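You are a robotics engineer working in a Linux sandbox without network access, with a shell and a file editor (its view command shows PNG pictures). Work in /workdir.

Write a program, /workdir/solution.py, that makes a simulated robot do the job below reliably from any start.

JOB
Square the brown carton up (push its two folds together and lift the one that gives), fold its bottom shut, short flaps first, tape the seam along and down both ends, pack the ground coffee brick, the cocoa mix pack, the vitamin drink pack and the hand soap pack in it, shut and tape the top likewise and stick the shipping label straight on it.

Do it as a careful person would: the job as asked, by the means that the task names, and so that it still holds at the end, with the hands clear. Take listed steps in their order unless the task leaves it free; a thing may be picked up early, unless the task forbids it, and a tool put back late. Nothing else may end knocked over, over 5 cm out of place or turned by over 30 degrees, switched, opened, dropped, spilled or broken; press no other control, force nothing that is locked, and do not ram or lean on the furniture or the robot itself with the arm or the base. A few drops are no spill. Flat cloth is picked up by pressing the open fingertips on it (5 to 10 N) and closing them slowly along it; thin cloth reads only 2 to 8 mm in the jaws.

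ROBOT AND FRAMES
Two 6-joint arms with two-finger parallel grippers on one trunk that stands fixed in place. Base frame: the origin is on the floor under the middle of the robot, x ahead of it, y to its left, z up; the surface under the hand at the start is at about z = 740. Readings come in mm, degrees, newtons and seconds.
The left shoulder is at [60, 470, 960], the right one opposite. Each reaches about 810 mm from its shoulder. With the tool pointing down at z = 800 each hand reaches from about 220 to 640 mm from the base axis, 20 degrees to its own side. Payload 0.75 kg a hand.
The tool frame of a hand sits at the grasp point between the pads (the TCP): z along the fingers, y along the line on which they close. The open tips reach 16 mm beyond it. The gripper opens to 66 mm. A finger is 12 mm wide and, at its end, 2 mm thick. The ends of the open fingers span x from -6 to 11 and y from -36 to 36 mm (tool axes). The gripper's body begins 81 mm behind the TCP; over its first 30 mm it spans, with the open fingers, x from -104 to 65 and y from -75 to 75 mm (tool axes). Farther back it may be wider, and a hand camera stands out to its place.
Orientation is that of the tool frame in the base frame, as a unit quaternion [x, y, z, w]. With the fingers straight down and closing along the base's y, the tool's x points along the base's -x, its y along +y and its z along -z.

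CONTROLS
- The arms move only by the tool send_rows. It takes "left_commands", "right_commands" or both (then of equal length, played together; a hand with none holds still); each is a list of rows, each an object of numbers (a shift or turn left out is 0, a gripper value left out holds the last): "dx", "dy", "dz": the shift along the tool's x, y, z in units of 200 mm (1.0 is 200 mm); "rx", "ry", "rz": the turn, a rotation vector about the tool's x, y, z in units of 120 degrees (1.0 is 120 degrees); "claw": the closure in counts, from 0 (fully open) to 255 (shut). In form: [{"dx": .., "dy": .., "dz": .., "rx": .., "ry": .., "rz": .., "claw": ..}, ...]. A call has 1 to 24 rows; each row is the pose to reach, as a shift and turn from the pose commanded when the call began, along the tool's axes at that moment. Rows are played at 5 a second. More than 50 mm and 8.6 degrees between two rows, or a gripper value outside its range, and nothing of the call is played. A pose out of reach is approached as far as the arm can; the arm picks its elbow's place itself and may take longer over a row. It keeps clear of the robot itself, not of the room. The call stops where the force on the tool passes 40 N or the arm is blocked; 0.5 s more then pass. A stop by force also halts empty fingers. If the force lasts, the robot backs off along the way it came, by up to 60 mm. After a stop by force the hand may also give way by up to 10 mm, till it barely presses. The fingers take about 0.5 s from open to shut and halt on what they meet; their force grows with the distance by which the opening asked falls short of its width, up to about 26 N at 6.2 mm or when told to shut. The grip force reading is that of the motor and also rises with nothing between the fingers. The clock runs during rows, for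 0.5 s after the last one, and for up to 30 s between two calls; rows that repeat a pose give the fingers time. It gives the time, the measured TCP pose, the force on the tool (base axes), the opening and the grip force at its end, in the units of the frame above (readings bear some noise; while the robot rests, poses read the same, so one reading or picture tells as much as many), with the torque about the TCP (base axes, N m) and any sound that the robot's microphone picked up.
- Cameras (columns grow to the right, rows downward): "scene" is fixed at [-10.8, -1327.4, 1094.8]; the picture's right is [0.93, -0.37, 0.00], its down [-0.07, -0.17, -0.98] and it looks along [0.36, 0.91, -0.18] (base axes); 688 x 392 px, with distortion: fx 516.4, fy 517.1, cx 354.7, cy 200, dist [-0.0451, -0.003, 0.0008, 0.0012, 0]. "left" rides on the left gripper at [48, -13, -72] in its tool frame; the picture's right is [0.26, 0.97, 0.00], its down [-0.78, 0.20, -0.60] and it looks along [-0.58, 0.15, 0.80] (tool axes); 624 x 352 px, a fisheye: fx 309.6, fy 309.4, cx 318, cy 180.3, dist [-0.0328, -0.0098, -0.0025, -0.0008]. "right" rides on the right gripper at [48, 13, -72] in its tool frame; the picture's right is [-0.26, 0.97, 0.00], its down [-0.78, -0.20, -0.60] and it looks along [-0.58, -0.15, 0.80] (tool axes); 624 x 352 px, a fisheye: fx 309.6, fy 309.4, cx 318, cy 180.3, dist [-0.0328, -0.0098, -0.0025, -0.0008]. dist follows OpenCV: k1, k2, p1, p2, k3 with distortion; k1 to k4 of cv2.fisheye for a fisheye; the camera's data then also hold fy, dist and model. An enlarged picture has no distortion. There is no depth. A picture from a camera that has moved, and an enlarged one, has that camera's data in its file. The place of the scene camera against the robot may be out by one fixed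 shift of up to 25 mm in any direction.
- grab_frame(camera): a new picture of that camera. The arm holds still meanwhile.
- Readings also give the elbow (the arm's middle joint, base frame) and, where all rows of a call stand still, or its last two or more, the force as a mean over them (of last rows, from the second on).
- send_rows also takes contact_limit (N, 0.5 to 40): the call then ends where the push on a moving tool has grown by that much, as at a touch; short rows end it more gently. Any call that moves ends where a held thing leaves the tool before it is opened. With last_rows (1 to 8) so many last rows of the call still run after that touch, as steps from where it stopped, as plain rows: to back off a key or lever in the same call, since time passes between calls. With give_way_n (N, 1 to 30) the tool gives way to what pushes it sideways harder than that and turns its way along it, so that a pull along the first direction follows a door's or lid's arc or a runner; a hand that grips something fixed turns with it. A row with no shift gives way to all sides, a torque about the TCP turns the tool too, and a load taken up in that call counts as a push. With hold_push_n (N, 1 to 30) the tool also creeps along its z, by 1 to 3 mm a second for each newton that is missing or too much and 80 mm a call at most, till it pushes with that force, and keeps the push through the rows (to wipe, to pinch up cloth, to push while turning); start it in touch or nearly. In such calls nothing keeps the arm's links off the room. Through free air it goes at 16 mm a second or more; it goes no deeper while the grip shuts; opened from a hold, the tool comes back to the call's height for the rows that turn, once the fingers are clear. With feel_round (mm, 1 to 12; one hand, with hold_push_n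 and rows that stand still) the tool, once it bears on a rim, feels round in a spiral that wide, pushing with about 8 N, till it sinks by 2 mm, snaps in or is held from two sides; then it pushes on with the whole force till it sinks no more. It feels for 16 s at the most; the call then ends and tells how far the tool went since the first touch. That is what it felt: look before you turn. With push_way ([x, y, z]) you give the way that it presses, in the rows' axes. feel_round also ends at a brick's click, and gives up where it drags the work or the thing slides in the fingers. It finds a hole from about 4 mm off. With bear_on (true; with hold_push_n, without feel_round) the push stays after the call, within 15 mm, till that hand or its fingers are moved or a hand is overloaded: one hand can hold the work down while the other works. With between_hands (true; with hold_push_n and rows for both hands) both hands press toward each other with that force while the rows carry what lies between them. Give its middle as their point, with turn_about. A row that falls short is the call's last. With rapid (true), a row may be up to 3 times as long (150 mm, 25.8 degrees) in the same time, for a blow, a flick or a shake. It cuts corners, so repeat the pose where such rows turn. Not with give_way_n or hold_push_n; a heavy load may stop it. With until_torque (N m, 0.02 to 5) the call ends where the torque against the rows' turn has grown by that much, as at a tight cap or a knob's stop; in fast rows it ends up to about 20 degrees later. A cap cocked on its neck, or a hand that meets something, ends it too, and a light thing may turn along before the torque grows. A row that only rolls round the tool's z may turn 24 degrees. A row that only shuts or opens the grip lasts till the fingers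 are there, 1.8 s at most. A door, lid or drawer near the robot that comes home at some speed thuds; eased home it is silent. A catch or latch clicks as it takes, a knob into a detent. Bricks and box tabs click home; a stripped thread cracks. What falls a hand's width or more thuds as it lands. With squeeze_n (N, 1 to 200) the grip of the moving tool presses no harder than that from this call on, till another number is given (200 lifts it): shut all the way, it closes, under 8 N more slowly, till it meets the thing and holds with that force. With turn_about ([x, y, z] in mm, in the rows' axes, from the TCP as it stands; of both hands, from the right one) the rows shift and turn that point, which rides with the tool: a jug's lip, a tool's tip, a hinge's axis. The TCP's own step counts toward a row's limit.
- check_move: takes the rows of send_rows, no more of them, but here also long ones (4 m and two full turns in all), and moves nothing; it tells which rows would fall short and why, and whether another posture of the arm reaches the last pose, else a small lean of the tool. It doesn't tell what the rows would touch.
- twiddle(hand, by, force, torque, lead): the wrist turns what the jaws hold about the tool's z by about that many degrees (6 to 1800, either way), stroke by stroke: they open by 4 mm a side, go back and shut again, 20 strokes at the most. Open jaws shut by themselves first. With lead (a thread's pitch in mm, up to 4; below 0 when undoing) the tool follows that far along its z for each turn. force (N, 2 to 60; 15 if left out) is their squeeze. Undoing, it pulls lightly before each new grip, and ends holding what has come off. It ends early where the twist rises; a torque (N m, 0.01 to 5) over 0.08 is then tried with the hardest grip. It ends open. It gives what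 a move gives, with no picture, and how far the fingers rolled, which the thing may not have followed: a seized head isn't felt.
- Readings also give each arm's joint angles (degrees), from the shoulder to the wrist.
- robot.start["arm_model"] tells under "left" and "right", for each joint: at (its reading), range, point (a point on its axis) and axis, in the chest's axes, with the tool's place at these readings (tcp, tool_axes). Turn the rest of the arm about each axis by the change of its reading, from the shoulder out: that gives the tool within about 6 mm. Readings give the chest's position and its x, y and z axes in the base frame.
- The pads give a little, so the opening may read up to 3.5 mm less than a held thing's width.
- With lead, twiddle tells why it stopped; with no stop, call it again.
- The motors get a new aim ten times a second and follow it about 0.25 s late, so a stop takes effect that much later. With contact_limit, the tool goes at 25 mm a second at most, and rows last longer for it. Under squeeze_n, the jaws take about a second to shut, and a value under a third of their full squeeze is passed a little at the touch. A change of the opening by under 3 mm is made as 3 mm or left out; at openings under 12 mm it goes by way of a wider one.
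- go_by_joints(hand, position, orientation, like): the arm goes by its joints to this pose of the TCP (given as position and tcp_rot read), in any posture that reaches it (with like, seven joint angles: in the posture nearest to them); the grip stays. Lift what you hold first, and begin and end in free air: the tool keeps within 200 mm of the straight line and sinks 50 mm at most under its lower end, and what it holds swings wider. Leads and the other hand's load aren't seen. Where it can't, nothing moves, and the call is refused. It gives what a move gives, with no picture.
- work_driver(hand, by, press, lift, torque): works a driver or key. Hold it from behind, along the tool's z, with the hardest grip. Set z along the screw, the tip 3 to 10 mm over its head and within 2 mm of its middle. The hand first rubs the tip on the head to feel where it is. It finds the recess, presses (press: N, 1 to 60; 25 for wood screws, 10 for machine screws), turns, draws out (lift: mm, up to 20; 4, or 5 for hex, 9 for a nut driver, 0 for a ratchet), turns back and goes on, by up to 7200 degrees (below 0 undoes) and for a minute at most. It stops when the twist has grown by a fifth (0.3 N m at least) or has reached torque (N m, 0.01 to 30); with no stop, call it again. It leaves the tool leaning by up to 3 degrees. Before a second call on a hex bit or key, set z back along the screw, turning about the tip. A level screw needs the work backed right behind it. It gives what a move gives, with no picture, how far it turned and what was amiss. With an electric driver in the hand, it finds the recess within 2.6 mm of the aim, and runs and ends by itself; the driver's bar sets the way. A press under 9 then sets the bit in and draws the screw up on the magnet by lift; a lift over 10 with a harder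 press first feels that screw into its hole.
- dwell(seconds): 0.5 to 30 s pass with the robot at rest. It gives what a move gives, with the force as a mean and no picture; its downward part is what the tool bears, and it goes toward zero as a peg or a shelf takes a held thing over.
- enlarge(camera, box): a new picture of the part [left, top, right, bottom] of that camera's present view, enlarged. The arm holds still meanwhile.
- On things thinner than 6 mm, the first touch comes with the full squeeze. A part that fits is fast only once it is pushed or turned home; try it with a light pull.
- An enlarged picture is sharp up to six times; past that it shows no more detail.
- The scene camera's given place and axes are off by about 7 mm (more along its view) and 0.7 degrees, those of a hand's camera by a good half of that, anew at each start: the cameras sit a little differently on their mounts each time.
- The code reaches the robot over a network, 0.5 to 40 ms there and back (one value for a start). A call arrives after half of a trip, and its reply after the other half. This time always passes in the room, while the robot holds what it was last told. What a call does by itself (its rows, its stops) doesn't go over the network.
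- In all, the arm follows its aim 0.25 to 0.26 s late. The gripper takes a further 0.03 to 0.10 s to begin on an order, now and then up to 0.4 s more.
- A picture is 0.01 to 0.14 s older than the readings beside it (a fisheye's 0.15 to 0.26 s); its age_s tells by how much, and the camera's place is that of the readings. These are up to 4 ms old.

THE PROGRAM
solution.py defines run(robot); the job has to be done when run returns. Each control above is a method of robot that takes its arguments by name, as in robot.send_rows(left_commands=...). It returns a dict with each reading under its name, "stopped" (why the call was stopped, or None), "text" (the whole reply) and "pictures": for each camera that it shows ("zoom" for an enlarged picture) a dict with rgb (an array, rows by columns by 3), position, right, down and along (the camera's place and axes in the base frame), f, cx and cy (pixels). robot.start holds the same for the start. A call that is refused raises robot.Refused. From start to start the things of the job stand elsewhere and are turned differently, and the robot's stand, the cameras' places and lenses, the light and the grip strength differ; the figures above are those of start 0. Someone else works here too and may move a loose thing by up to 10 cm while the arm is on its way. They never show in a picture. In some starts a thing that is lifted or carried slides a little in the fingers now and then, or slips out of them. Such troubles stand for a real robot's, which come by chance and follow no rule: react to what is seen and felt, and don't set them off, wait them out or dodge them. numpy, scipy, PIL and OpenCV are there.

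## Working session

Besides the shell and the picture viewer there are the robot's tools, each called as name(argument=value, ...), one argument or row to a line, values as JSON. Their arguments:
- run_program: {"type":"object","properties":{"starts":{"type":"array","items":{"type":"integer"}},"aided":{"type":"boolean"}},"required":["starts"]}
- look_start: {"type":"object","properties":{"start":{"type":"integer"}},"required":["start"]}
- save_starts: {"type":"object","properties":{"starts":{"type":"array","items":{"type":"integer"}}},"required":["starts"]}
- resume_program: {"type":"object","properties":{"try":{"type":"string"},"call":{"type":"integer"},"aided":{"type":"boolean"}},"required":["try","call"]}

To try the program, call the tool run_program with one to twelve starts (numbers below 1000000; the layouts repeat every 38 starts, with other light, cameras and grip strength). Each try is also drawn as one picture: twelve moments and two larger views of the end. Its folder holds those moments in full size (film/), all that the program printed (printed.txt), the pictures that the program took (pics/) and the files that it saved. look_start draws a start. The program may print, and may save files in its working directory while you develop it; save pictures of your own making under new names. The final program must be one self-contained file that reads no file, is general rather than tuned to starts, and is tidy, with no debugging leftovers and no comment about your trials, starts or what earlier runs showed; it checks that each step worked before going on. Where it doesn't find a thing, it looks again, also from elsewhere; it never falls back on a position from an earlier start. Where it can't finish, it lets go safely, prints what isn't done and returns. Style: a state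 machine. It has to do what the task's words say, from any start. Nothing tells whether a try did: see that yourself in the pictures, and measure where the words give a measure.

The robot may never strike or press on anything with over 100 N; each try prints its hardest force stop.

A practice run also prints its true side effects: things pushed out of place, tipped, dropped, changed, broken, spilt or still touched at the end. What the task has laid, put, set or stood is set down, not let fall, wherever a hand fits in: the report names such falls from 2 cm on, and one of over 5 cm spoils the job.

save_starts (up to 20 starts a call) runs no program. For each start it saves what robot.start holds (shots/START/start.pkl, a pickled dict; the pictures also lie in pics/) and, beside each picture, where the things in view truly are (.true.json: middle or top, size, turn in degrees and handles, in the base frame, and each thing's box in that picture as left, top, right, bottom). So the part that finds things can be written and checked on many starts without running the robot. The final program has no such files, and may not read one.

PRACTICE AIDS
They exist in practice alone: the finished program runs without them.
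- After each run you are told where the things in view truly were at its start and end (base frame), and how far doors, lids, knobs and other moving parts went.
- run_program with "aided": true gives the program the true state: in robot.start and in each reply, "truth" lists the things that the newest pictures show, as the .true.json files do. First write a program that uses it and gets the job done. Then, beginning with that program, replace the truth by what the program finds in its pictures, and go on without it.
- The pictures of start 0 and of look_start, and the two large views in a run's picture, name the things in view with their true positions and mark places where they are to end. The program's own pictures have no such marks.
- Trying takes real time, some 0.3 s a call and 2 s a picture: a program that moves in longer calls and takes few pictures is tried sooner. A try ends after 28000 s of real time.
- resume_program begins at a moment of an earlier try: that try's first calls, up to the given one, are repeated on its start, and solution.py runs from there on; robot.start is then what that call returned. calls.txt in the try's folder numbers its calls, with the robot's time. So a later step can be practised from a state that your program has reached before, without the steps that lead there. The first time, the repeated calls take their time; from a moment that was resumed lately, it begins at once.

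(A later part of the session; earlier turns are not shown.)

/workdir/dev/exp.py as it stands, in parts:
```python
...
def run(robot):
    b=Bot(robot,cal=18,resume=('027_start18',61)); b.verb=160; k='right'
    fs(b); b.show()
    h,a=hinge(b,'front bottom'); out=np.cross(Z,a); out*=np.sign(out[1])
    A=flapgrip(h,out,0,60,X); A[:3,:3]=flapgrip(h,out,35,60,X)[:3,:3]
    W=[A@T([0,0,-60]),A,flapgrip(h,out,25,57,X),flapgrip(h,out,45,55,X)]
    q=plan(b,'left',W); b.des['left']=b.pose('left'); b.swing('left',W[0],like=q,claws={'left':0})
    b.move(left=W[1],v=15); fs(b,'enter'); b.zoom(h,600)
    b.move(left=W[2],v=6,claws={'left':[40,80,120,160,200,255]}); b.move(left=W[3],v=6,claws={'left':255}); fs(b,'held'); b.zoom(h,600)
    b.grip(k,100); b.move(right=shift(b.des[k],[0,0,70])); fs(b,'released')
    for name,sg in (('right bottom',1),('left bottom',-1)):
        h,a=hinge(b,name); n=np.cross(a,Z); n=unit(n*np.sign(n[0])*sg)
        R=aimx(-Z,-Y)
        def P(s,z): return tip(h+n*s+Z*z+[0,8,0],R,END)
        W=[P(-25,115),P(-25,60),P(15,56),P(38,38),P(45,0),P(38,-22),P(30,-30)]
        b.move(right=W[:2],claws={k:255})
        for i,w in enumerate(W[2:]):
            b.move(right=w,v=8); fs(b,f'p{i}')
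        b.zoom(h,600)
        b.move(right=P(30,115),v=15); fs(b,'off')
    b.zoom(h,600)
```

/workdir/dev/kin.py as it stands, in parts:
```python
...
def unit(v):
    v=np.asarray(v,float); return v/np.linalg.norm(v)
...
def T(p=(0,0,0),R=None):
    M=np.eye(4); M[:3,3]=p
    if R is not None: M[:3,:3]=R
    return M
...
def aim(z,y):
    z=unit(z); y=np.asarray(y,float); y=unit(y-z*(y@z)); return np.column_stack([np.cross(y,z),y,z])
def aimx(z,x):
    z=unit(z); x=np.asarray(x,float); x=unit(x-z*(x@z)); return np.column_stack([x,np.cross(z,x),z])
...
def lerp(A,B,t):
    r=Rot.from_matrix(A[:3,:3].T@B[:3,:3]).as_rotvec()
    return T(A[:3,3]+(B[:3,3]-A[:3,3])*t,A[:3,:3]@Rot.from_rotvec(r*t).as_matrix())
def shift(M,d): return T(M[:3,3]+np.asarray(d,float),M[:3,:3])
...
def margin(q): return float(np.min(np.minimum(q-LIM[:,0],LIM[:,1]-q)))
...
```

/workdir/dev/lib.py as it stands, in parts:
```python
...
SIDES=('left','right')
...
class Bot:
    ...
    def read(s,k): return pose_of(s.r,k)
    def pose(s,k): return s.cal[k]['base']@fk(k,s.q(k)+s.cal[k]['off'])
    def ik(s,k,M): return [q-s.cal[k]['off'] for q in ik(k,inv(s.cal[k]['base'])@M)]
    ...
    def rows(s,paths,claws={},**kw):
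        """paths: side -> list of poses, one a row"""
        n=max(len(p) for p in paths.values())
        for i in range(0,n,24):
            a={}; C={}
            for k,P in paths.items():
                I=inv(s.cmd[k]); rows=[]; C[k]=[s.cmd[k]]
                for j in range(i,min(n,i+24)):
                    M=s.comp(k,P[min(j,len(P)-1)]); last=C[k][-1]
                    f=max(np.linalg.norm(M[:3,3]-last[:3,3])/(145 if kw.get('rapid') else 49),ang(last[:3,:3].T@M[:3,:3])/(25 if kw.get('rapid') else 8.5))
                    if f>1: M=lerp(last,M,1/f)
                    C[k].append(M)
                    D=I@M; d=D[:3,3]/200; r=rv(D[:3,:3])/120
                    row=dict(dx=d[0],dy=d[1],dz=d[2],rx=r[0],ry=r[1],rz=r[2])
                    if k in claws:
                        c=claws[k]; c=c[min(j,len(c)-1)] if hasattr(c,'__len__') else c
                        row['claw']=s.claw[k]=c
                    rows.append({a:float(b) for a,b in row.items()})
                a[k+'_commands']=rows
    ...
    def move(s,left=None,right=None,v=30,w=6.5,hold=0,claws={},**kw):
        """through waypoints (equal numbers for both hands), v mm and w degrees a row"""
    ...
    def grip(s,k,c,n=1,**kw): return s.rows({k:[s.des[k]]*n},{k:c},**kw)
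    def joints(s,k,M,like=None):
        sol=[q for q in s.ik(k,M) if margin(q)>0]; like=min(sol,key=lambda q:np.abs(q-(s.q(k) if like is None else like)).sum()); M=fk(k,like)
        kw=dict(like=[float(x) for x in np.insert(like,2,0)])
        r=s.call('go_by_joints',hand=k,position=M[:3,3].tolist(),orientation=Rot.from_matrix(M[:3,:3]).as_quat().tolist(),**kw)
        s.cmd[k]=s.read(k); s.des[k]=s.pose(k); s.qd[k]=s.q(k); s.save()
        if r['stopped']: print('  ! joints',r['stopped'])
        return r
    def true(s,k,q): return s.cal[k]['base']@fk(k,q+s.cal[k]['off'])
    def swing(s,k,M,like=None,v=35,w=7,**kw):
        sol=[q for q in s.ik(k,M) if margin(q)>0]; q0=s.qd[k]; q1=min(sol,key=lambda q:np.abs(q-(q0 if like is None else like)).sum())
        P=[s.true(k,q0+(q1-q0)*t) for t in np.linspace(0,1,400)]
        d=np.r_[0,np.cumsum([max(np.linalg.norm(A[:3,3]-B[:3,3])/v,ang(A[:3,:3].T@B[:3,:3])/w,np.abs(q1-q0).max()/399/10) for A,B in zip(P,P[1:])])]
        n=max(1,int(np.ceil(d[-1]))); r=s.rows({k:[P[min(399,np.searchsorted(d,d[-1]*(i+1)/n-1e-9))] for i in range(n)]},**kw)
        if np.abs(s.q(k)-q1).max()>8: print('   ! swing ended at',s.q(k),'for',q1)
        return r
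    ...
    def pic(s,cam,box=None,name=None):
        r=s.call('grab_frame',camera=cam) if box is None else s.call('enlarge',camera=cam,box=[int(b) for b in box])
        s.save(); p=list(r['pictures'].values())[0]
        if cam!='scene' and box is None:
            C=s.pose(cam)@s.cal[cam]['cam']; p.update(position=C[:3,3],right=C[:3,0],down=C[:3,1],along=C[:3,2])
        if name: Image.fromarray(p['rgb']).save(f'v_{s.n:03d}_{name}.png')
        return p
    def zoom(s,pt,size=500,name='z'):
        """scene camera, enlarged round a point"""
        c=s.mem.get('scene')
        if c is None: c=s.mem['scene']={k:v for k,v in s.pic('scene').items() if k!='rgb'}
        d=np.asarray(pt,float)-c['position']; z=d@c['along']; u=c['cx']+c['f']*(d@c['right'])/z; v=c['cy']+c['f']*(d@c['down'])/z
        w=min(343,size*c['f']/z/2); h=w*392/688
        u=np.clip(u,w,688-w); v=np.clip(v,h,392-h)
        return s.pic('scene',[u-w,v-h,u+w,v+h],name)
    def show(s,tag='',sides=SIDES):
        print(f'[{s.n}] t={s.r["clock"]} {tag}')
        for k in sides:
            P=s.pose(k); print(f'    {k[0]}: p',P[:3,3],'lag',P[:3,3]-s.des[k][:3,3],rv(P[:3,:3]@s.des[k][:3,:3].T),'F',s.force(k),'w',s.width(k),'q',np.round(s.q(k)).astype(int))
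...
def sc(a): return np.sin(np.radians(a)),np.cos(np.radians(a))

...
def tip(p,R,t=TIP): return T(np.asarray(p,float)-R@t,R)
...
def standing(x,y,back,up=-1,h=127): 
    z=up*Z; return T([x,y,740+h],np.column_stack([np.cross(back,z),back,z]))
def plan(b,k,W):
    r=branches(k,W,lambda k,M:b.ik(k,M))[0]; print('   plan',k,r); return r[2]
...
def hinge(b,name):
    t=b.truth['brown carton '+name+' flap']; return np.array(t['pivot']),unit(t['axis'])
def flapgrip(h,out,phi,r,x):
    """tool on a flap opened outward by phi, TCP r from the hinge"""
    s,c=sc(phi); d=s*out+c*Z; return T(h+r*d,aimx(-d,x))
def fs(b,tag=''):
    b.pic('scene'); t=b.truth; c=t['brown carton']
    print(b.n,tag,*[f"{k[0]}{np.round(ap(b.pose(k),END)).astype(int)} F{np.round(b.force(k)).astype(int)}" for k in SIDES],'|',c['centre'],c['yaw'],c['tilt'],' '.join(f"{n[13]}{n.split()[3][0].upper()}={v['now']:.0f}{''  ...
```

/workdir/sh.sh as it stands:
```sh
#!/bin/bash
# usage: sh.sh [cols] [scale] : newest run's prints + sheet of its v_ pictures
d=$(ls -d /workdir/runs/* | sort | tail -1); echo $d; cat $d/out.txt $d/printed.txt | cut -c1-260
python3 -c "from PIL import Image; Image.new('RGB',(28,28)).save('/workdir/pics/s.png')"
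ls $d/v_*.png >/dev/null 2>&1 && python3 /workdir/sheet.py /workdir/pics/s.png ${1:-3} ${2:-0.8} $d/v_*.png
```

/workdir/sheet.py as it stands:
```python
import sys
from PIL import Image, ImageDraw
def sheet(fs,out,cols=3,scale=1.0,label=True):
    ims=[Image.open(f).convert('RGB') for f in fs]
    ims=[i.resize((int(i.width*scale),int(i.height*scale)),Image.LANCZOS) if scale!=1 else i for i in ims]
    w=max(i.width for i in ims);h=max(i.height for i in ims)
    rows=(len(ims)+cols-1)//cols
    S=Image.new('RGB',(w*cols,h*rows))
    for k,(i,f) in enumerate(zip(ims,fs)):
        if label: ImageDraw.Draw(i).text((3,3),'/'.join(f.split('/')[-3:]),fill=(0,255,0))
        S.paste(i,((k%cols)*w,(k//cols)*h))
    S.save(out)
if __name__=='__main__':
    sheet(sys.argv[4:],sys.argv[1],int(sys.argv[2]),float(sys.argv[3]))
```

resume_program(
  try="027_start18",
  call=61,
  aided=true,
)

```text
start 18: the program ran to its end; ended at 114 s after 42 calls; force stops 0; side effects: none; picture: runs/028_start18/film.png
truly, at the start (base frame, mm): brown carton middle [420.0, -135.0, 742.0], turned -90.0 degrees; ground coffee brick middle [335.0, 60.0, 760.0], turned 0.0 degrees; brown carton inside top [375.0, -135.0, 818.0], turned -90.0 degrees; cocoa mix pack middle [321.0, 220.0, 758.0], turned 137.0 degrees; vitamin drink pack middle [428.0, 107.0, 755.0], turned -84.0 degrees; hand soap pack middle [451.0, 198.0, 755.0], turned 174.0 degrees; shipping label middle [545.0, 100.0, 815.0], turned -90.0 degrees; brown carton front bottom flap middle [331.0, -135.0, 742.0], turned to 0.0 degrees (shut 90.0, open 0.0); brown carton left bottom flap middle [335.0, -100.0, 748.0], turned to 0.0 degrees (shut 90.0, open 0.0); label feeder middle [571.0,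 100.0, 777.0], turned -90.0 degrees; brown carton left wall middle [420.0, -100.0, 748.0], turned to 2.0 degrees (shut 90.0, open 0.0); brown carton back bottom flap middle [331.0, -285.0, 751.0], turned to 0.0 degrees (shut 90.0, open 0.0); brown carton back wall middle [420.0, -285.0, 751.0], turned to 178.0 degrees (shut 90.0, open 0.0); brown carton right bottom flap middle [335.0, -320.0, 744.0], turned to -0.0 degrees (shut 90.0, open 0.0); brown carton left top flap middle [505.0, -100.0, 748.0], turned to 0.0 degrees (shut 90.0, open 0.0); brown carton front top flap middle [509.0, -135.0, 742.0], turned to 0.0 degrees (shut 90.0, open 0.0)
truly, at the end (base frame, mm): brown carton middle [476.0, -77.0, 866.0], turned -177.0 degrees; ground coffee brick middle [335.0, 60.0, 760.0], turned 0.0 degrees; brown carton inside top [480.0, -153.0, 911.0], turned -177.0 degrees; cocoa mix pack middle [321.0, 220.0, 758.0], turned 137.0 degrees; vitamin drink pack middle [419.0, 130.0, 755.0], turned -85.0 degrees; shipping label middle [545.0, 100.0, 815.0], turned -90.0 degrees; brown carton front bottom flap middle [476.0, -77.0, 955.0], turned to 0.5 degrees (shut 90.0, open 0.0); brown carton right bottom flap middle [355.0, -158.0, 951.0], turned to 0.4 degrees (shut 90.0, open 0.0); brown carton back bottom flap middle [458.0, -229.0, 955.0], turned to -0.0 degrees (shut 90.0, open 0.0); brown carton front top flap middle [476.0, -78.0, 778.0], turned to 1.3 degrees (shut 90.0, open 0.0); brown carton left bottom flap middle [578.0, -148.0, 951.0], turned to -0.0 degrees (shut 90.0, open 0.0); brown carton right wall middle [355.0, -158.0, 866.0], turned to 80.0 degrees (shut 90.0, open 0.0); label feeder middle [571.0, 100.0, 777.0], turned -90.0 degrees;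 brown carton right top flap middle [355.0, -158.0, 782.0], turned to -0.0 degrees (shut 90.0, open 0.0); brown carton back wall middle [458.0, -229.0, 866.0], turned to 100.0 degrees (shut 90.0, open 0.0); brown carton left wall middle [578.0, -148.0, 866.0], turned to 80.0 degrees (shut 90.0, open 0.0)
truly, parts that move: brown carton front bottom flap turns from 90 (shut) to 0 (open) degrees: 0 at the start, 0 to 0.6 on the way, 0.5 at the end; brown carton left bottom flap turns from 90 (shut) to 0 (open) degrees: 0 at the start, 0 to 0 on the way, -0 at the end; brown carton left wall turns from 90 (shut) to 0 (open) degrees: 2 at the start, 2 to 83.6 on the way, 80 at the end; brown carton back bottom flap turns from 90 (shut) to 0 (open) degrees: 0 at the start, -1.8 to 0 on the way, -0 at the end; brown carton back wall turns from 90 (shut) to 0 (open) degrees: 178 at the start, 96.4 to 178 on the way, 100 at the end; brown carton right bottom flap turns from 90 (shut) to 0 (open) degrees: -0 at the start, -0 to 3.4 on the way, 0.4 at the end; brown carton left top flap turns from 90 (shut) to 0 (open) degrees: 0 at the start, 0 to 0 on the way, 0 at the end; brown carton front top flap turns from 90 (shut) to 0 (open) degrees: 0 at the start, 0 to 2.1 on the way, 1.3 at the end
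```

```bash
cd /workdir; ./sh.sh 3 0.7
```

```text
/workdir/runs/028_start18
62  l[417 173 980] F[ 4 -2 -1] r[ 401 -221  954] F[0 1 2] | [408.0, -69.0, 870.0] 180.0 90 bB=-0 bT=0 fB=0 fT=1 lB=0 lT=0 lW=84 rB=-0 rT=-0
[62] t=71.1 
    l: p [417.1 181.9 993.3] lag [ -9.9  90.7 -50.2] [-8.3  2.6  0.3] F [ 3.5 -1.8 -0.6] w 0.0 q [ 25  11  95  37  64 105]
    r: p [ 400.8 -221.3  970. ] lag [ 0.8  1.7 -4. ] [ 0.1  0.6 -0.1] F [0.4 0.6 1.5] w 2.2 q [34 16 86  4 82 34]
   plan left (19, 9, array([  47,   35,   51,   27,   68, -135]), array([  45,   32,   74,   45,   47, -156]))
   ! swing ended at [  38.    18.8   86.9   45.6   53.4 -159.8] for [  47.3   34.9   50.7   26.8   68.2 -134.7]
66 enter l[403   4 939] F[-3  4  0] r[ 400 -222  952] F[-2 -1  6] | [408.0, -69.0, 870.0] 180.0 90 bB=-0 bT=0 fB=0 fT=1 lB=0 lT=0 lW=84 rB=-0 rT=-0
   ! 69 ['left hand out of reach, approached as far as the arm can: row 4 (row 4: joint 6 at its end (1 is at the shoulder); short by 8.0 mm and 6.0 degrees)']
70 held l[401  35 916] F[ 5 -3  0] r[ 400 -222  952] F[-2  0  5] | [408.0, -69.0, 869.0] 180.0 90 bB=-0 bT=0 fB=0 fT=1 lB=0 lT=0 lW=84 rB=-0 rT=-0
74 released l[401  36 917] F[ 5 -2 -1] r[ 401 -222 1024] F[ 0  0 -2] | [406.0, -68.0, 866.0] 180.0 90 bB=-0 bT=0 fB=0 fT=1 lB=0 lT=0 lW=84 rB=-0 rT=-0
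77 p0 l[401  37 917] F[ 2 -2 -1] r[ 301 -138  967] F[-4 -3  0] | [432.0, -73.0, 866.0] 180.0 90 bB=-0 bT=0 fB=0 fT=1 lB=0 lT=0? lW=80 rB=3 rT=-0
79 p1 l[401  37 917] F[ 3 -2 -1] r[ 324 -139  949] F[-4 -4  0] | [463.0, -75.0, 866.0] -179.0 90 bB=-0 bT=0 fB=0 fT=1 lB=0 lT=0? lW=80 rB=2 rT=-0
81 p2 l[401  37 917] F[ 2 -1 -2] r[ 331 -140  909] F[0 1 3] | [478.0, -77.0, 866.0] -178.0 90 bB=-0 bT=0 fB=0 fT=1 lB=0 lT=0? lW=80 rB=2 rT=-0
83 p3 l[401  37 917] F[ 1 -2 -1] r[ 328 -137  898] F[ 3  3 18] | [477.0, -76.0, 867.0] -178.0 90 bB=-0 bT=-0 fB=0 fT=2 lB=0 lT=0? lW=80 rB=1 rT=-0
85 p4 l[401  37 917] F[ 2 -3 -1] r[ 320 -135  897] F[ 3  1 18] | [473.0, -76.0, 870.0] -178.0 90 bB=-0 bT=-0 fB=0 fT=2 lB=0 lT=0? lW=80 rB=1 rT=-0
88 off l[401  37 918] F[ 2 -2 -1] r[ 315 -138 1025] F[-1  0 -3] | [476.0, -77.0, 866.0] -177.0 90 bB=-0 bT=-0? fB=0 fT=1 lB=-0 lT=0 lW=80 rB=0 rT=-0
   ! unreachable right [ 487.6 -141.6 1044. ]
   ! 89 ['right hand out of reach, approached as far as the arm can: row 6 (row 6: the arm is stretched; short by 11.0 mm and 2.0 degrees)']
   ! unreachable right [ 576.3 -139.8  986.3]
91 p0 l[401  37 919] F[ 2 -1 -1] r[ 440 -132 1003] F[5 3 1] | [476.0, -77.0, 866.0] -177.0 90 bB=-0 bT=0 fB=0 fT=1 lB=-0 lT=0? lW=80 rB=0 rT=-0
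93 p1 l[401  37 919] F[ 2 -2 -1] r[ 417 -129  991] F[7 4 2] | [476.0, -77.0, 866.0] -177.0 90 bB=-0 bT=0 fB=0 fT=1 lB=-0 lT=0? lW=80 rB=0 rT=-0
   ! unreachable right [ 534.7 -134.8  936.6]
95 p2 l[401  37 919] F[ 2 -2 -1] r[ 408 -128  954] F[6 6 1] | [476.0, -77.0, 866.0] -177.0 90 bB=-0 bT=0 fB=0 fT=1 lB=-0 lT=0? lW=80 rB=0 rT=-0
97 p3 l[401  37 920] F[ 1 -1 -2] r[ 412 -126  945] F[2 2 2] | [476.0, -77.0, 866.0] -177.0 90 bB=-0 bT=0 fB=0 fT=1 lB=-0 lT=0? lW=80 rB=0 rT=-0
99 p4 l[401  37 920] F[ 2 -1 -1] r[ 419 -129  940] F[ 0 -1  1] | [476.0, -77.0, 866.0] -177.0 90 bB=-0 bT=0 fB=0 fT=1 lB=-0 lT=0? lW=80 rB=0 rT=-0
   ! unreachable right [ 548.2 -136.4  957. ]
102 off l[401  37 920] F[ 1 -1 -1] r[ 422 -130 1078] F[-4 -4 -3] | [476.0, -77.0, 866.0] -177.0 90 bB=-0 bT=0? fB=0 fT=1 lB=-0 lT=0 lW=80 rB=0 rT=-0
```

View /workdir/pics/s.png

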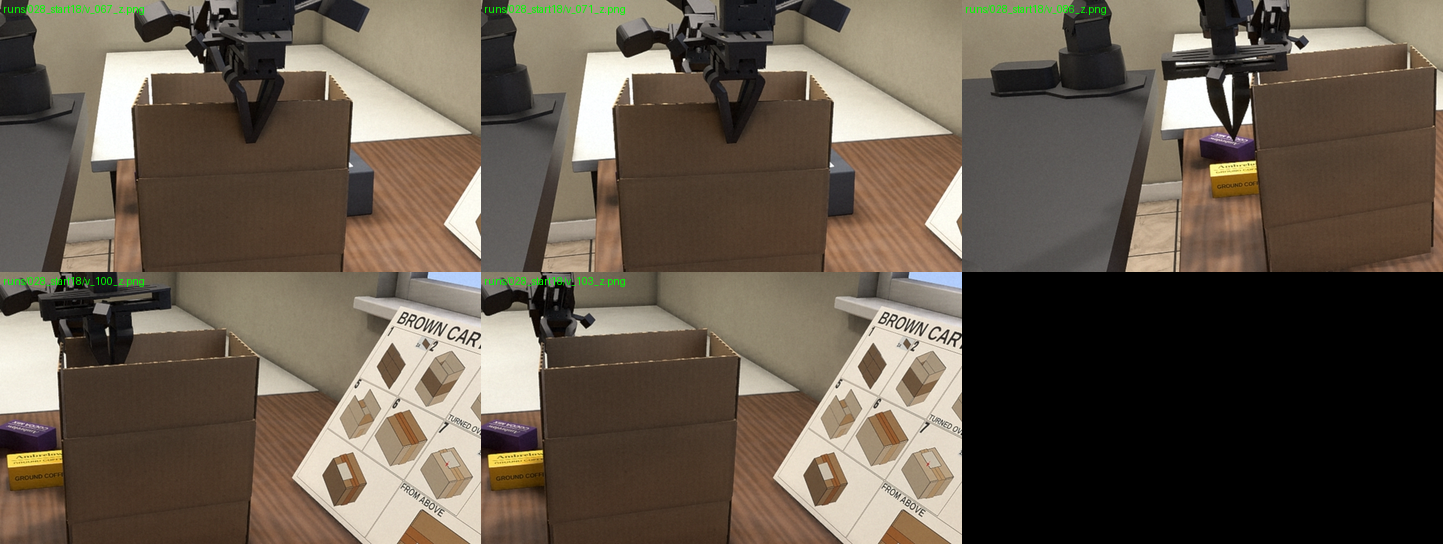

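```bash
cd /workdir; python3 - <<'E'
s=open('dev/lib.py').read()
s=s.replace('''        n=max(len(p) for p in paths.values())
        for i in range(0,n,24):''','''        n=max(len(p) for p in paths.values())
        for k,P in paths.items():
            q=s.qd[k]
            for M in P:
                sol=s.ik(k,M)
                if not sol: raise Exception(f'unreachable {k} {M[:3,3]}')
                q=min([q+(x-q+180)%360-180 for x in sol],key=lambda x:np.abs(x-q).sum())
                if margin(q)<1.5: raise Exception(f'limit {k} {q}')
        for i in range(0,n,24):''')
s=s.replace("    def true(s,k,q):","    def sync(s,k): return s.joints(k,shift(s.pose(k),[0,0,5]))\n    def true(s,k,q):")
open('dev/lib.py','w').write(s)
s=open('dev/exp.py').read()
s=s.replace("b.des['left']=b.pose('left');","b.sync('left');").replace(",X)",",-X)").replace("fs(b); b.show()","fs(b)")
open('dev/exp.py','w').write(s)
E
cat > solution.py <<'E'
import sys
sys.path.insert(0,'/workdir/dev')
def run(robot):
    import exp, contextlib, traceback
    with open('out.txt','w') as f, contextlib.redirect_stdout(f):
        try: exp.run(robot)
        except Exception: print(traceback.format_exc()[-900:])
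E
```

```text
(no output)
```

resume_program(
  try="027_start18",
  call=61,
  aided=true,
)

```text
start 18: the program ran to its end; ended at 97 s after 27 calls; force stops 0; side effects: wj carton back bottom is still touched; wj carton front bottom is still touched; picture: runs/029_start18/film.png
truly, at the start (base frame, mm): brown carton middle [420.0, -135.0, 742.0], turned -90.0 degrees; ground coffee brick middle [335.0, 60.0, 760.0], turned 0.0 degrees; brown carton inside top [375.0, -135.0, 818.0], turned -90.0 degrees; cocoa mix pack middle [321.0, 220.0, 758.0], turned 137.0 degrees; vitamin drink pack middle [428.0, 107.0, 755.0], turned -84.0 degrees; hand soap pack middle [451.0, 198.0, 755.0], turned 174.0 degrees; shipping label middle [545.0, 100.0, 815.0], turned -90.0 degrees; brown carton front bottom flap middle [331.0, -135.0, 742.0], turned to 0.0 degrees (shut 90.0, open 0.0); brown carton left bottom flap middle [335.0, -100.0, 748.0], turned to 0.0 degrees (shut 90.0, open 0.0); label feeder middle [571.0, 100.0, 777.0], turned -90.0 degrees; brown carton left wall middle [420.0, -100.0, 748.0], turned to 2.0 degrees (shut 90.0, open 0.0); brown carton back bottom flap middle [331.0, -285.0, 751.0], turned to 0.0 degrees (shut 90.0, open 0.0); brown carton back wall middle [420.0, -285.0, 751.0], turned to 178.0 degrees (shut 90.0, open 0.0); brown carton right bottom flap middle [335.0, -320.0, 744.0], turned to -0.0 degrees (shut 90.0, open 0.0); brown carton left top flap middle [505.0, -100.0, 748.0], turned to 0.0 degrees (shut 90.0, open 0.0); brown carton front top flap middle [509.0, -135.0, 742.0], turned to 0.0 degrees (shut 90.0, open 0.0)
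truly, at the end (base frame, mm): ground coffee brick middle [335.0, 60.0, 760.0], turned 0.0 degrees; brown carton inside top [476.0, -97.0, 962.0], turned -141.0 degrees; cocoa mix pack middle [321.0, 220.0, 758.0], turned 137.0 degrees; shipping label middle [545.0, 100.0, 815.0], turned -90.0 degrees; brown carton front bottom flap middle [421.0, -28.0, 949.0], turned to -1.1 degrees (shut 90.0, open 0.0); brown carton back bottom flap middle [346.0, -163.0, 988.0], turned to -30.3 degrees (shut 90.0, open 0.0); brown carton left bottom flap middle [468.0, -23.0, 965.0], turned to -4.1 degrees (shut 90.0, open 0.0); brown carton right bottom flap middle [292.0, -158.0, 960.0], turned to -0.0 degrees (shut 90.0, open 0.0); brown carton left wall middle [499.0, -63.0, 897.0], turned to 17.8 degrees (shut 90.0, open 0.0); brown carton back wall middle [369.0, -191.0, 910.0], turned to 162.2 degrees (shut 90.0, open 0.0); brown carton right wall middle [325.0, -199.0, 893.0], turned to 17.8 degrees (shut 90.0, open 0.0); brown carton front top flap middle [490.0, -113.0, 810.0], turned to -0.9 degrees (shut 90.0, open 0.0); brown carton left top flap middle [532.0, -103.0, 830.0], turned to 0.0 degrees (shut 90.0, open 0.0); brown carton back top flap middle [404.0, -234.0, 841.0], turned to -1.2 degrees (shut 90.0, open 0.0); brown carton right top flap middle [359.0, -240.0, 827.0], turned to 1.1 degrees (shut 90.0, open 0.0); label feeder middle [571.0, 100.0, 777.0], turned -90.0 degrees
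truly, parts that move: brown carton front bottom flap turns from 90 (shut) to 0 (open) degrees: 0 at the start, -38.2 to 1.8 on the way, -1.1 at the end; brown carton left bottom flap turns from 90 (shut) to 0 (open) degrees: 0 at the start, -16.3 to 0 on the way, -4.1 at the end; brown carton left wall turns from 90 (shut) to 0 (open) degrees: 2 at the start, 2 to 85.8 on the way, 17.8 at the end; brown carton back bottom flap turns from 90 (shut) to 0 (open) degrees: 0 at the start, -38.2 to 0.2 on the way, -30.3 at the end; brown carton back wall turns from 90 (shut) to 0 (open) degrees: 178 at the start, 94.2 to 178 on the way, 162.2 at the end; brown carton right bottom flap turns from 90 (shut) to 0 (open) degrees: -0 at the start, -0 to -0 on the way, -0 at the end; brown carton left top flap turns from 90 (shut) to 0 (open) degrees: 0 at the start, 0 to 0 on the way, 0 at the end; brown carton front top flap turns from 90 (shut) to 0 (open) degrees: 0 at the start, -0.9 to 1.6 on the way, -0.9 at the end
```

```bash
cd /workdir; ./sh.sh 3 0.7
```

```text
/workdir/runs/029_start18
62  l[417 173 980] F[ 4 -2 -1] r[ 401 -221  954] F[0 1 2] | [408.0, -69.0, 871.0] 179.0 90 bB=0 bT=-0 fB=0 fT=1 lB=0 lT=0 lW=84 rB=-0 rT=-0
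   plan left (26, 9, array([47, 35, 50, 27, 69, 45]), array([45, 32, 73, 45, 47, 25]))
66 enter l[412 -79 959] F[-6  6 -2] r[ 400 -221  956] F[-2  0 11] | [407.0, -68.0, 870.0] 179.0 90 bB=0 bT=-0 fB=0 fT=1 lB=0 lT=0 lW=84 rB=-0 rT=-0
70 held l[407 -45 947] F[ 2 -4  5] r[ 402 -222  954] F[ 0 -2  3] | [406.0, -70.0, 866.0] 180.0 89 bB=-1 bT=-0 fB=-38 fT=-0 lB=0 lT=0 lW=86 rB=-0 rT=-0
74 released l[409 -44 946] F[ 1 -5  1] r[ 401 -220 1019] F[ 0  1 -4] | [408.0, -90.0, 872.0] -180.0 69 bB=-10 bT=-0 fB=-24 fT=-1 lB=0 lT=0 lW=86 rB=-0 rT=-0
   ! 75 ['stopped in row 13 (right hand): the arm was blocked; the commanded pose is now the measured one']
   ! 76 ['stopped in row 6 (right hand): the arm was blocked; the commanded pose is now the measured one']
77 p0 l[410 -45 955] F[0 1 1] r[ 318 -164 1003] F[ 1 -2 -5] | [439.0, -88.0, 885.0] -147.0 55 bB=-29 bT=-0 fB=-5 fT=-1 lB=-1 lT=0 lW=15 rB=-0 rT=-0
   ! 78 ['stopped in row 5 (right hand): the arm was blocked; the commanded pose is now the measured one']
79 p1 l[420 -39 955] F[ 0 -1  0] r[ 327 -153  985] F[1 0 0] | [448.0, -71.0, 879.0] -140.0 65 bB=-21 bT=-0 fB=-12 fT=-1 lB=-2 lT=0 lW=4 rB=-0 rT=-0
   ! 80 ['stopped in row 6 (right hand): the arm was blocked; the commanded pose is now the measured one']
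81 p2 l[427 -30 946] F[1 0 0] r[ 340 -150  960] F[ 0 -1  1] | [462.0, -53.0, 868.0] -135.0 66 bB=-20 bT=-2 fB=-11 fT=-1 lB=-5 lT=0 lW=2 rB=-0 rT=-0
   ! 82 ['stopped in row 6 (right hand): the arm was blocked; the commanded pose is now the measured one']
83 p3 l[427 -26 938] F[1 0 0] r[ 341 -146  950] F[ 0 -2  1] | [468.0, -52.0, 864.0] -135.0 60 bB=-26 bT=-6 fB=-5 fT=-1 lB=-11 lT=0 lW=3 rB=-0 rT=4
   ! 84 ['stopped in row 6 (right hand): the arm was blocked; the commanded pose is now the measured one']
85 p4 l[425 -23 933] F[0 0 0] r[ 337 -143  942] F[ 0 -2  2] | [470.0, -52.0, 860.0] -136.0 55 bB=-31 bT=-7 fB=-1 fT=-1 lB=-16 lT=0 lW=2 rB=-0 rT=6
   ! 87 ['stopped in row 7 (right hand): the arm was blocked; the commanded pose is now the measured one']
88 off l[419 -30 949] F[0 1 2] r[ 343 -158 1001] F[ 3 -1  0] | [456.0, -71.0, 880.0] -141.0 52 bB=-30 bT=-1 fB=-1 fT=-1 lB=-4 lT=0 lW=18 rB=-0 rT=1
Traceback (most recent call last):
  File "solution.py", line 6, in run
    try: exp.run(robot)
         ~~~~~~~^^^^^^^
  File "/workdir/dev/exp.py", line 17, in run
    b.move(right=W[:2],claws={k:255})
    ~~~~~~^^^^^^^^^^^^^^^^^^^^^^^^^^^
  File "/workdir/dev/lib.py", line 98, in move
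    return s.rows(paths,claws,**kw)
           ~~~~~~^^^^^^^^^^^^^^^^^^
  File "/workdir/dev/lib.py", line 56, in rows
    if not sol: raise Exception(f'unreachable {k} {M[:3,3]}')
                ^^^^^^^^^^^^^^^^^^^^^^^^^^^^^^^^^^^^^^^^^^^^^
Exception: unreachable right [ 433.4  -94.3 1043.9]
```

View /workdir/pics/s.png

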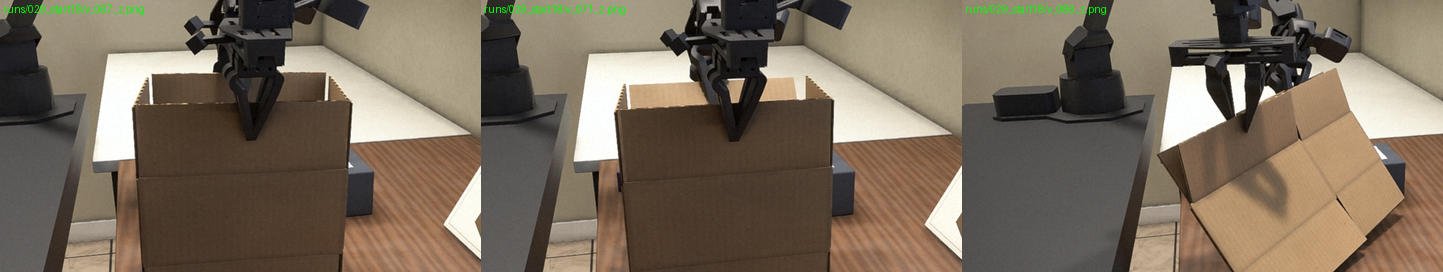

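```bash
cd /workdir
cat > dev/exp.py <<'E'
from lib import *
def ok(b,r):
    if r['stopped']: fs(b,'STOP'); b.zoom([400,-150,900],600); raise Exception('stopped')
def run(robot):
    b=Bot(robot,cal=18,resume=('029_start18',70)); b.verb=160; k='right'
    h,a=hinge(b,'front bottom'); out=np.cross(Z,a); out*=np.sign(out[1])
    b.move(left=[flapgrip(h,out,p,55,-X) for p in (55,65,78)],v=8); fs(b,'bent')
    b.move(left=[flapgrip(h,out,p,55,-X) for p in (65,55,42)],v=8); fs(b,'back')
    b.grip(k,100); fs(b,'open'); b.move(right=shift(b.des[k],[0,0,70])); fs(b,'released')
    for name,sg in (('right bottom',1),('left bottom',-1)):
        h,a=hinge(b,name); n=np.cross(a,Z); n=unit(n*np.sign(n[0])*sg)
        R=aimx(-Z+0.15*Y+0.15*n,-Y)
        def P(s,z): return tip(h+n*s+Z*z+[0,12,0],R,END)
        W=[P(-25,105),P(-25,62),P(15,58),P(42,40),P(50,0),P(42,-22)]
        ok(b,b.move(right=W[:2],claws={k:255}))
        for i,w in enumerate(W[2:]):
            ok(b,b.move(right=w,v=8)); fs(b,f'p{i}')
        b.zoom(h,600)
        b.move(right=P(40,105),v=15); fs(b,'off')
    b.zoom(h,600)
E
```

```text
(no output)
```

resume_program(
  try="029_start18",
  call=70,
  aided=true,
)

```text
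start 18: the program ran to its end; ended at 101 s after 20 calls; force stops 0; side effects: wj carton front bottom is still touched; picture: runs/030_start18/film.png
truly, at the start (base frame, mm): brown carton middle [420.0, -135.0, 742.0], turned -90.0 degrees; ground coffee brick middle [335.0, 60.0, 760.0], turned 0.0 degrees; brown carton inside top [375.0, -135.0, 818.0], turned -90.0 degrees; cocoa mix pack middle [321.0, 220.0, 758.0], turned 137.0 degrees; vitamin drink pack middle [428.0, 107.0, 755.0], turned -84.0 degrees; hand soap pack middle [451.0, 198.0, 755.0], turned 174.0 degrees; shipping label middle [545.0, 100.0, 815.0], turned -90.0 degrees; brown carton front bottom flap middle [331.0, -135.0, 742.0], turned to 0.0 degrees (shut 90.0, open 0.0); brown carton left bottom flap middle [335.0, -100.0, 748.0], turned to 0.0 degrees (shut 90.0, open 0.0); label feeder middle [571.0, 100.0, 777.0], turned -90.0 degrees; brown carton left wall middle [420.0, -100.0, 748.0], turned to 2.0 degrees (shut 90.0, open 0.0); brown carton back bottom flap middle [331.0, -285.0, 751.0], turned to 0.0 degrees (shut 90.0, open 0.0); brown carton back wall middle [420.0, -285.0, 751.0], turned to 178.0 degrees (shut 90.0, open 0.0); brown carton right bottom flap middle [335.0, -320.0, 744.0], turned to -0.0 degrees (shut 90.0, open 0.0); brown carton left top flap middle [505.0, -100.0, 748.0], turned to 0.0 degrees (shut 90.0, open 0.0); brown carton front top flap middle [509.0, -135.0, 742.0], turned to 0.0 degrees (shut 90.0, open 0.0)
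truly, at the end (base frame, mm): brown carton middle [408.0, -72.0, 866.0], turned 180.0 degrees; ground coffee brick middle [335.0, 60.0, 760.0], turned 0.0 degrees; brown carton inside top [408.0, -148.0, 912.0], turned 180.0 degrees; cocoa mix pack middle [321.0, 220.0, 758.0], turned 137.0 degrees; shipping label middle [545.0, 100.0, 815.0], turned -90.0 degrees; brown carton front bottom flap middle [408.0, -46.0, 945.0], turned to -41.1 degrees (shut 90.0, open 0.0); brown carton right bottom flap middle [295.0, -148.0, 952.0], turned to 2.8 degrees (shut 90.0, open 0.0); brown carton back bottom flap middle [403.0, -225.0, 957.0], turned to -0.4 degrees (shut 90.0, open 0.0); brown carton left bottom flap middle [517.0, -148.0, 952.0], turned to -0.0 degrees (shut 90.0, open 0.0); brown carton right wall middle [294.0, -149.0, 868.0], turned to 88.0 degrees (shut 90.0, open 0.0); brown carton left wall middle [517.0, -149.0, 868.0], turned to 88.0 degrees (shut 90.0, open 0.0); brown carton front top flap middle [408.0, -73.0, 778.0], turned to -1.6 degrees (shut 90.0, open 0.0); brown carton back wall middle [403.0, -226.0, 869.0], turned to 92.0 degrees (shut 90.0, open 0.0); brown carton left top flap middle [517.0, -151.0, 783.0], turned to -0.0 degrees (shut 90.0, open 0.0); brown carton right top flap middle [294.0, -150.0, 783.0], turned to -0.0 degrees (shut 90.0, open 0.0); brown carton back top flap middle [403.0, -227.0, 780.0], turned to 0.1 degrees (shut 90.0, open 0.0)
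truly, parts that move: brown carton front bottom flap turns from 90 (shut) to 0 (open) degrees: 0 at the start, -75.3 to 0.6 on the way, -41.1 at the end; brown carton left bottom flap turns from 90 (shut) to 0 (open) degrees: 0 at the start, 0 to 0 on the way, -0 at the end; brown carton left wall turns from 90 (shut) to 0 (open) degrees: 2 at the start, 2 to 133 on the way, 88 at the end; brown carton back bottom flap turns from 90 (shut) to 0 (open) degrees: 0 at the start, -1.8 to 0 on the way, -0.4 at the end; brown carton back wall turns from 90 (shut) to 0 (open) degrees: 178 at the start, 47 to 178 on the way, 92 at the end; brown carton right bottom flap turns from 90 (shut) to 0 (open) degrees: -0 at the start, -0 to 15.9 on the way, 2.8 at the end; brown carton left top flap turns from 90 (shut) to 0 (open) degrees: 0 at the start, 0 to 0 on the way, -0 at the end; brown carton front top flap turns from 90 (shut) to 0 (open) degrees: 0 at the start, -1.6 to 1.6 on the way, -1.6 at the end
```

```bash
cd /workdir; ./sh.sh 3 0.7
```

```text
/workdir/runs/030_start18
72 bent l[408 -32 925] F[0 0 6] r[ 401 -222  952] F[ 0 -1  2] | [407.0, -70.0, 866.0] 180.0 89 bB=-1 bT=0 fB=-75 fT=-1 lB=0 lT=0 lW=85 rB=-0 rT=-0
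74 back l[409 -44 946] F[-5  5  3] r[ 401 -223  952] F[0 0 0] | [408.0, -71.0, 866.0] 180.0 89 bB=-0 bT=0 fB=-41 fT=-1 lB=0 lT=0 lW=85 rB=-0 rT=-0
76 open l[409 -45 945] F[-4  4  2] r[ 400 -223  950] F[-1  0  1] | [408.0, -71.0, 866.0] 180.0 89 bB=-0 bT=0 fB=-41 fT=-1 lB=0 lT=0 lW=85 rB=-0 rT=-0
78 released l[409 -44 945] F[-3  4  2] r[ 401 -223 1024] F[-1  0 -3] | [408.0, -71.0, 866.0] 180.0 89 bB=-0 bT=0 fB=-41 fT=-1 lB=0 lT=0 lW=85 rB=-0 rT=-0
81 p0 l[408 -45 946] F[-1  2  3] r[ 303 -133  971] F[-4 -2 -2] | [408.0, -71.0, 866.0] 180.0 90 bB=-0 bT=0 fB=-42 fT=0 lB=0 lT=0 lW=96 rB=6 rT=-0
83 p1 l[409 -46 946] F[0 2 4] r[ 329 -135  953] F[-6 -3  1] | [408.0, -71.0, 866.0] 180.0 90 bB=-0 bT=0 fB=-42 fT=0 lB=0 lT=0 lW=111 rB=16 rT=-0
85 p2 l[409 -45 945] F[-2  3  3] r[ 338 -139  912] F[-1  0  4] | [408.0, -71.0, 866.0] 180.0 90 bB=-0 bT=0 fB=-42 fT=0 lB=0 lT=-0 lW=131 rB=11 rT=-0
87 p3 l[409 -45 945] F[-2  4  4] r[ 334 -139  890] F[ 0 -1  7] | [408.0, -71.0, 866.0] 180.0 90 bB=-0 bT=0 fB=-42 fT=0 lB=0 lT=-0 lW=133 rB=8 rT=-0
90 off l[409 -46 946] F[-2  2  3] r[ 328 -137 1016] F[ 1  0 -4] | [408.0, -72.0, 866.0] 180.0 89 bB=-0 bT=0 fB=-41 fT=-2 lB=-0 lT=-0 lW=88 rB=3 rT=-0
Traceback (most recent call last):
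  File "solution.py", line 6, in run
    try: exp.run(robot)
         ~~~~~~~^^^^^^^
  File "/workdir/dev/exp.py", line 15, in run
    ok(b,b.move(right=W[:2],claws={k:255}))
         ~~~~~~^^^^^^^^^^^^^^^^^^^^^^^^^^^
  File "/workdir/dev/lib.py", line 98, in move
    return s.rows(paths,claws,**kw)
           ~~~~~~^^^^^^^^^^^^^^^^^^
  File "/workdir/dev/lib.py", line 56, in rows
    if not sol: raise Exception(f'unreachable {k} {M[:3,3]}')
                ^^^^^^^^^^^^^^^^^^^^^^^^^^^^^^^^^^^^^^^^^^^^^
Exception: unreachable right [ 489.9 -140.5 1034.6]
```

View /workdir/pics/s.png

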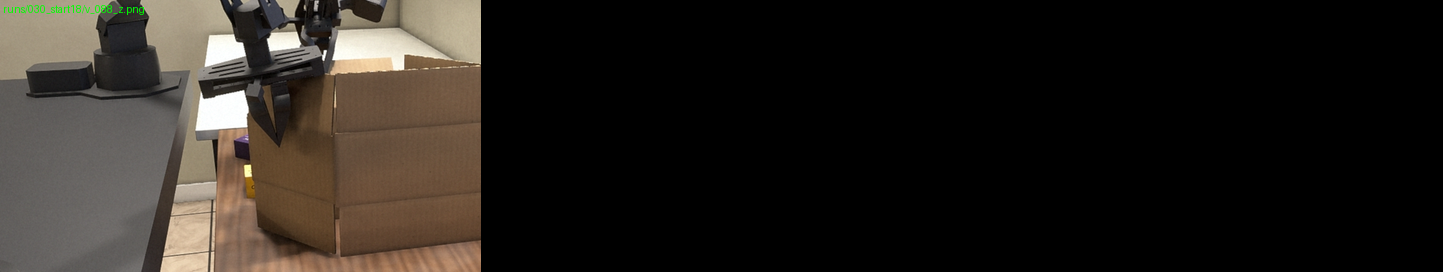

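```bash
cd /workdir
cat >> dev/lib.py <<'E'
def ok(b,r):
    if r['stopped']: fs(b,'STOP'); b.zoom([400,-150,900],600); raise Exception('stopped')
def leant(az,deg,flip=1):
    """hand's body displaced toward az; flip 1: fisheye on the upper side"""
    a=unit(az); s,c=sc(deg); return aimx(-s*a-c*Z,-a*flip)
def both(L): return {k:[d[k] for d in L] for k in SIDES}
def arc(h,n,phi,r): s,c=sc(phi); return h+r*(s*n+c*Z)
def goto(b,k,W,claw=None,up=40):
    q=plan(b,k,W); b.swing(k,shift(W[0],[0,0,up]),like=q,claws={} if claw is None else {k:claw})
E
cat > dev/exp.py <<'E'
from lib import *
def run(robot):
    b=Bot(robot,cal=18,resume=('027_start18',61)); b.verb=160; k='right'
    b.sync('left')
    e=unit([1,-1,0]); s=unit([1,1,0])
    C1=standing(385+8*e[0],-125+8*e[1],-s,h=129); H=T([0,75,-105],aim(Z,-Y))
    b.move(right=[shift(b.des[k],[0,0,15]),shift(C1@H,[0,0,15]),C1@H],v=12); b.grip(k,100); b.move(right=shift(C1@H,[0,0,70])); fs(b,'set')
    hs={'left':hinge(b,'right bottom'),'right':hinge(b,'left bottom')}; ns={}
    for k,sg in (('left',1),('right',-1)):
        n=unit(np.cross(hs[k][1],Z)); ns[k]=n*np.sign(n@e)*sg
    def P(phi,r,lean,off=0): return {k:tip(arc(hs[k][0],ns[k],phi,r)-off*ns[k],leant(-ns[k],lean),END) for k in SIDES}
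    W=[P(0,62,28,30),P(0,62,28,4),P(30,60,30),P(60,56,36),P(90,52,42),P(115,48,44)]
    for k in SIDES: goto(b,k,both(W)[k],255,30)
    b.move(**both(W[:2]),v=12); fs(b,'near')
    for i in range(2,6):
        ok(b,b.move(**both([{k:lerp(W[i-1][k],W[i][k],.5) for k in SIDES},W[i]]),v=8)); fs(b,f'p{i}')
        if i in(3,5): b.zoom([385,-125,900],600)
    b.move(**{k:shift(W[5][k]@T([0,0,-50]),[0,0,50]) for k in SIDES},v=12); fs(b,'off'); b.zoom([385,-125,900],600); b.pic('left',name='l'); fs(b)
E
```

```text
(no output)
```

resume_program(
  try="027_start18",
  call=61,
  aided=true,
)

```text
start 18: the program ran to its end; ended at 101 s after 25 calls; force stops 0; side effects: none; picture: runs/031_start18/film.png
truly, at the start (base frame, mm): brown carton middle [420.0, -135.0, 742.0], turned -90.0 degrees; ground coffee brick middle [335.0, 60.0, 760.0], turned 0.0 degrees; brown carton inside top [375.0, -135.0, 818.0], turned -90.0 degrees; cocoa mix pack middle [321.0, 220.0, 758.0], turned 137.0 degrees; vitamin drink pack middle [428.0, 107.0, 755.0], turned -84.0 degrees; hand soap pack middle [451.0, 198.0, 755.0], turned 174.0 degrees; shipping label middle [545.0, 100.0, 815.0], turned -90.0 degrees; brown carton front bottom flap middle [331.0, -135.0, 742.0], turned to 0.0 degrees (shut 90.0, open 0.0); brown carton left bottom flap middle [335.0, -100.0, 748.0], turned to 0.0 degrees (shut 90.0, open 0.0); label feeder middle [571.0, 100.0, 777.0], turned -90.0 degrees; brown carton left wall middle [420.0, -100.0, 748.0], turned to 2.0 degrees (shut 90.0, open 0.0); brown carton back bottom flap middle [331.0, -285.0, 751.0], turned to 0.0 degrees (shut 90.0, open 0.0); brown carton back wall middle [420.0, -285.0, 751.0], turned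 to 178.0 degrees (shut 90.0, open 0.0); brown carton right bottom flap middle [335.0, -320.0, 744.0], turned to -0.0 degrees (shut 90.0, open 0.0); brown carton left top flap middle [505.0, -100.0, 748.0], turned to 0.0 degrees (shut 90.0, open 0.0); brown carton front top flap middle [509.0, -135.0, 742.0], turned to 0.0 degrees (shut 90.0, open 0.0)
truly, at the end (base frame, mm): brown carton middle [431.0, -36.0, 866.0], turned -158.0 degrees; ground coffee brick middle [335.0, 60.0, 760.0], turned 0.0 degrees; brown carton inside top [460.0, -107.0, 911.0], turned -158.0 degrees; cocoa mix pack middle [321.0, 220.0, 758.0], turned 137.0 degrees; vitamin drink pack middle [419.0, 130.0, 755.0], turned -85.0 degrees; hand soap pack middle [451.0, 198.0, 755.0], turned 174.0 degrees; shipping label middle [545.0, 100.0, 815.0], turned -90.0 degrees; brown carton back bottom flap middle [403.0, -187.0, 955.0], turned to -1.2 degrees (shut 90.0, open 0.0); brown carton right bottom flap middle [314.0, -152.0, 951.0], turned to 1.3 degrees (shut 90.0, open 0.0); brown carton front bottom flap middle [431.0, -35.0, 955.0], turned to -1.2 degrees (shut 90.0, open 0.0); brown carton back wall middle [403.0, -186.0, 866.0], turned to 123.4 degrees (shut 90.0, open 0.0); brown carton right wall middle [313.0, -152.0, 866.0], turned to 56.6 degrees (shut 90.0, open 0.0); brown carton left bottom flap middle [520.0, -70.0, 951.0], turned to 1.3 degrees (shut 90.0, open 0.0); brown carton left wall middle [521.0, -70.0, 866.0], turned to 56.6 degrees (shut 90.0, open 0.0); brown carton back top flap middle [403.0, -186.0, 778.0], turned to -0.2 degrees (shut 90.0, open 0.0); brown carton right top flap middle [313.0, -152.0, 782.0], turned to -0.0 degrees (shut 90.0, open 0.0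)
truly, parts that move: brown carton front bottom flap turns from 90 (shut) to 0 (open) degrees: 0 at the start, -1.3 to 0.6 on the way, -1.2 at the end; brown carton left bottom flap turns from 90 (shut) to 0 (open) degrees: 0 at the start, 0 to 4.2 on the way, 1.3 at the end; brown carton left wall turns from 90 (shut) to 0 (open) degrees: 2 at the start, 2 to 83.5 on the way, 56.6 at the end; brown carton back bottom flap turns from 90 (shut) to 0 (open) degrees: 0 at the start, -1.8 to 0 on the way, -1.2 at the end; brown carton back wall turns from 90 (shut) to 0 (open) degrees: 178 at the start, 96.5 to 178 on the way, 123.4 at the end; brown carton right bottom flap turns from 90 (shut) to 0 (open) degrees: -0 at the start, -0 to 5.1 on the way, 1.3 at the end; brown carton left top flap turns from 90 (shut) to 0 (open) degrees: 0 at the start, 0 to 0 on the way, -0 at the end; brown carton front top flap turns from 90 (shut) to 0 (open) degrees: 0 at the start, -1.5 to 1.6 on the way, -0.1 at the end
```

```bash
cd /workdir; ./sh.sh 2 0.8
```

```text
/workdir/runs/031_start18
66 set l[415 174 979] F[-3  2 -1] r[ 338 -182 1026] F[ 0  0 -2] | [448.0, -83.0, 866.0] 136.0 90 bB=-1 bT=0 fB=0 fT=1 lB=0 lT=0 lW=83 rB=-0 rT=-0
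   plan left (15, 7, array([  68,   19,   81,   -8,   52, -157]), array([  67,   31,   86,  -28,   23, -138]))
   plan right (22, 3, array([ 16,  37,  53,  30, 104,  70]), array([19, 39, 71, 45, 91, 62]))
71 near l[305 -51 969] F[-4  7 -2] r[ 474 -213  966] F[10  1  1] | [448.0, -84.0, 866.0] 136.0 90 bB=-1 bT=0 fB=0 fT=1 lB=4 lT=0 lW=83 rB=5 rT=-0
73 p2 l[328 -79 961] F[-4  7 -1] r[ 452 -187  957] F[7 2 1] | [441.0, -89.0, 866.0] 176.0 90 bB=-1 bT=0 fB=-1 fT=1 lB=4 lT=-0 lW=42 rB=3 rT=-0
75 p3 l[340 -92 935] F[0 0 3] r[ 440 -171  939] F[ 2 -1  6] | [451.0, -87.0, 866.0] -176.0 90 bB=-1 bT=-1 fB=-1 fT=-0 lB=2 lT=-0 lW=30 rB=2 rT=-0
78 p4 l[341 -98 914] F[ 0 -2  8] r[ 439 -169  914] F[ 3 -1  7] | [452.0, -90.0, 866.0] -175.0 90 bB=-1 bT=-0 fB=-1 fT=-2 lB=2 lT=-0 lW=28 rB=2 rT=-0
80 p5 l[336 -89 900] F[ 1 -3  2] r[ 442 -175  889] F[1 0 2] | [444.0, -55.0, 866.0] -160.0 90 bB=-1 bT=-0 fB=-1 fT=-0 lB=1 lT=-0 lW=42 rB=1 rT=-0
83 off l[313 -60 965] F[ 2 -5  0] r[ 465 -202  970] F[-5 -1 -1] | [431.0, -36.0, 866.0] -158.0 90 bB=-1 bT=-0 fB=-1 fT=-0 lB=1 lT=-0 lW=57 rB=1 rT=-0
86  l[313 -60 965] F[ 2 -5  0] r[ 465 -202  970] F[-5 -1 -1] | [431.0, -36.0, 866.0] -158.0 90 bB=-1 bT=-0 fB=-1 fT=-0? lB=1 lT=-0? lW=57 rB=1 rT=-0
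```

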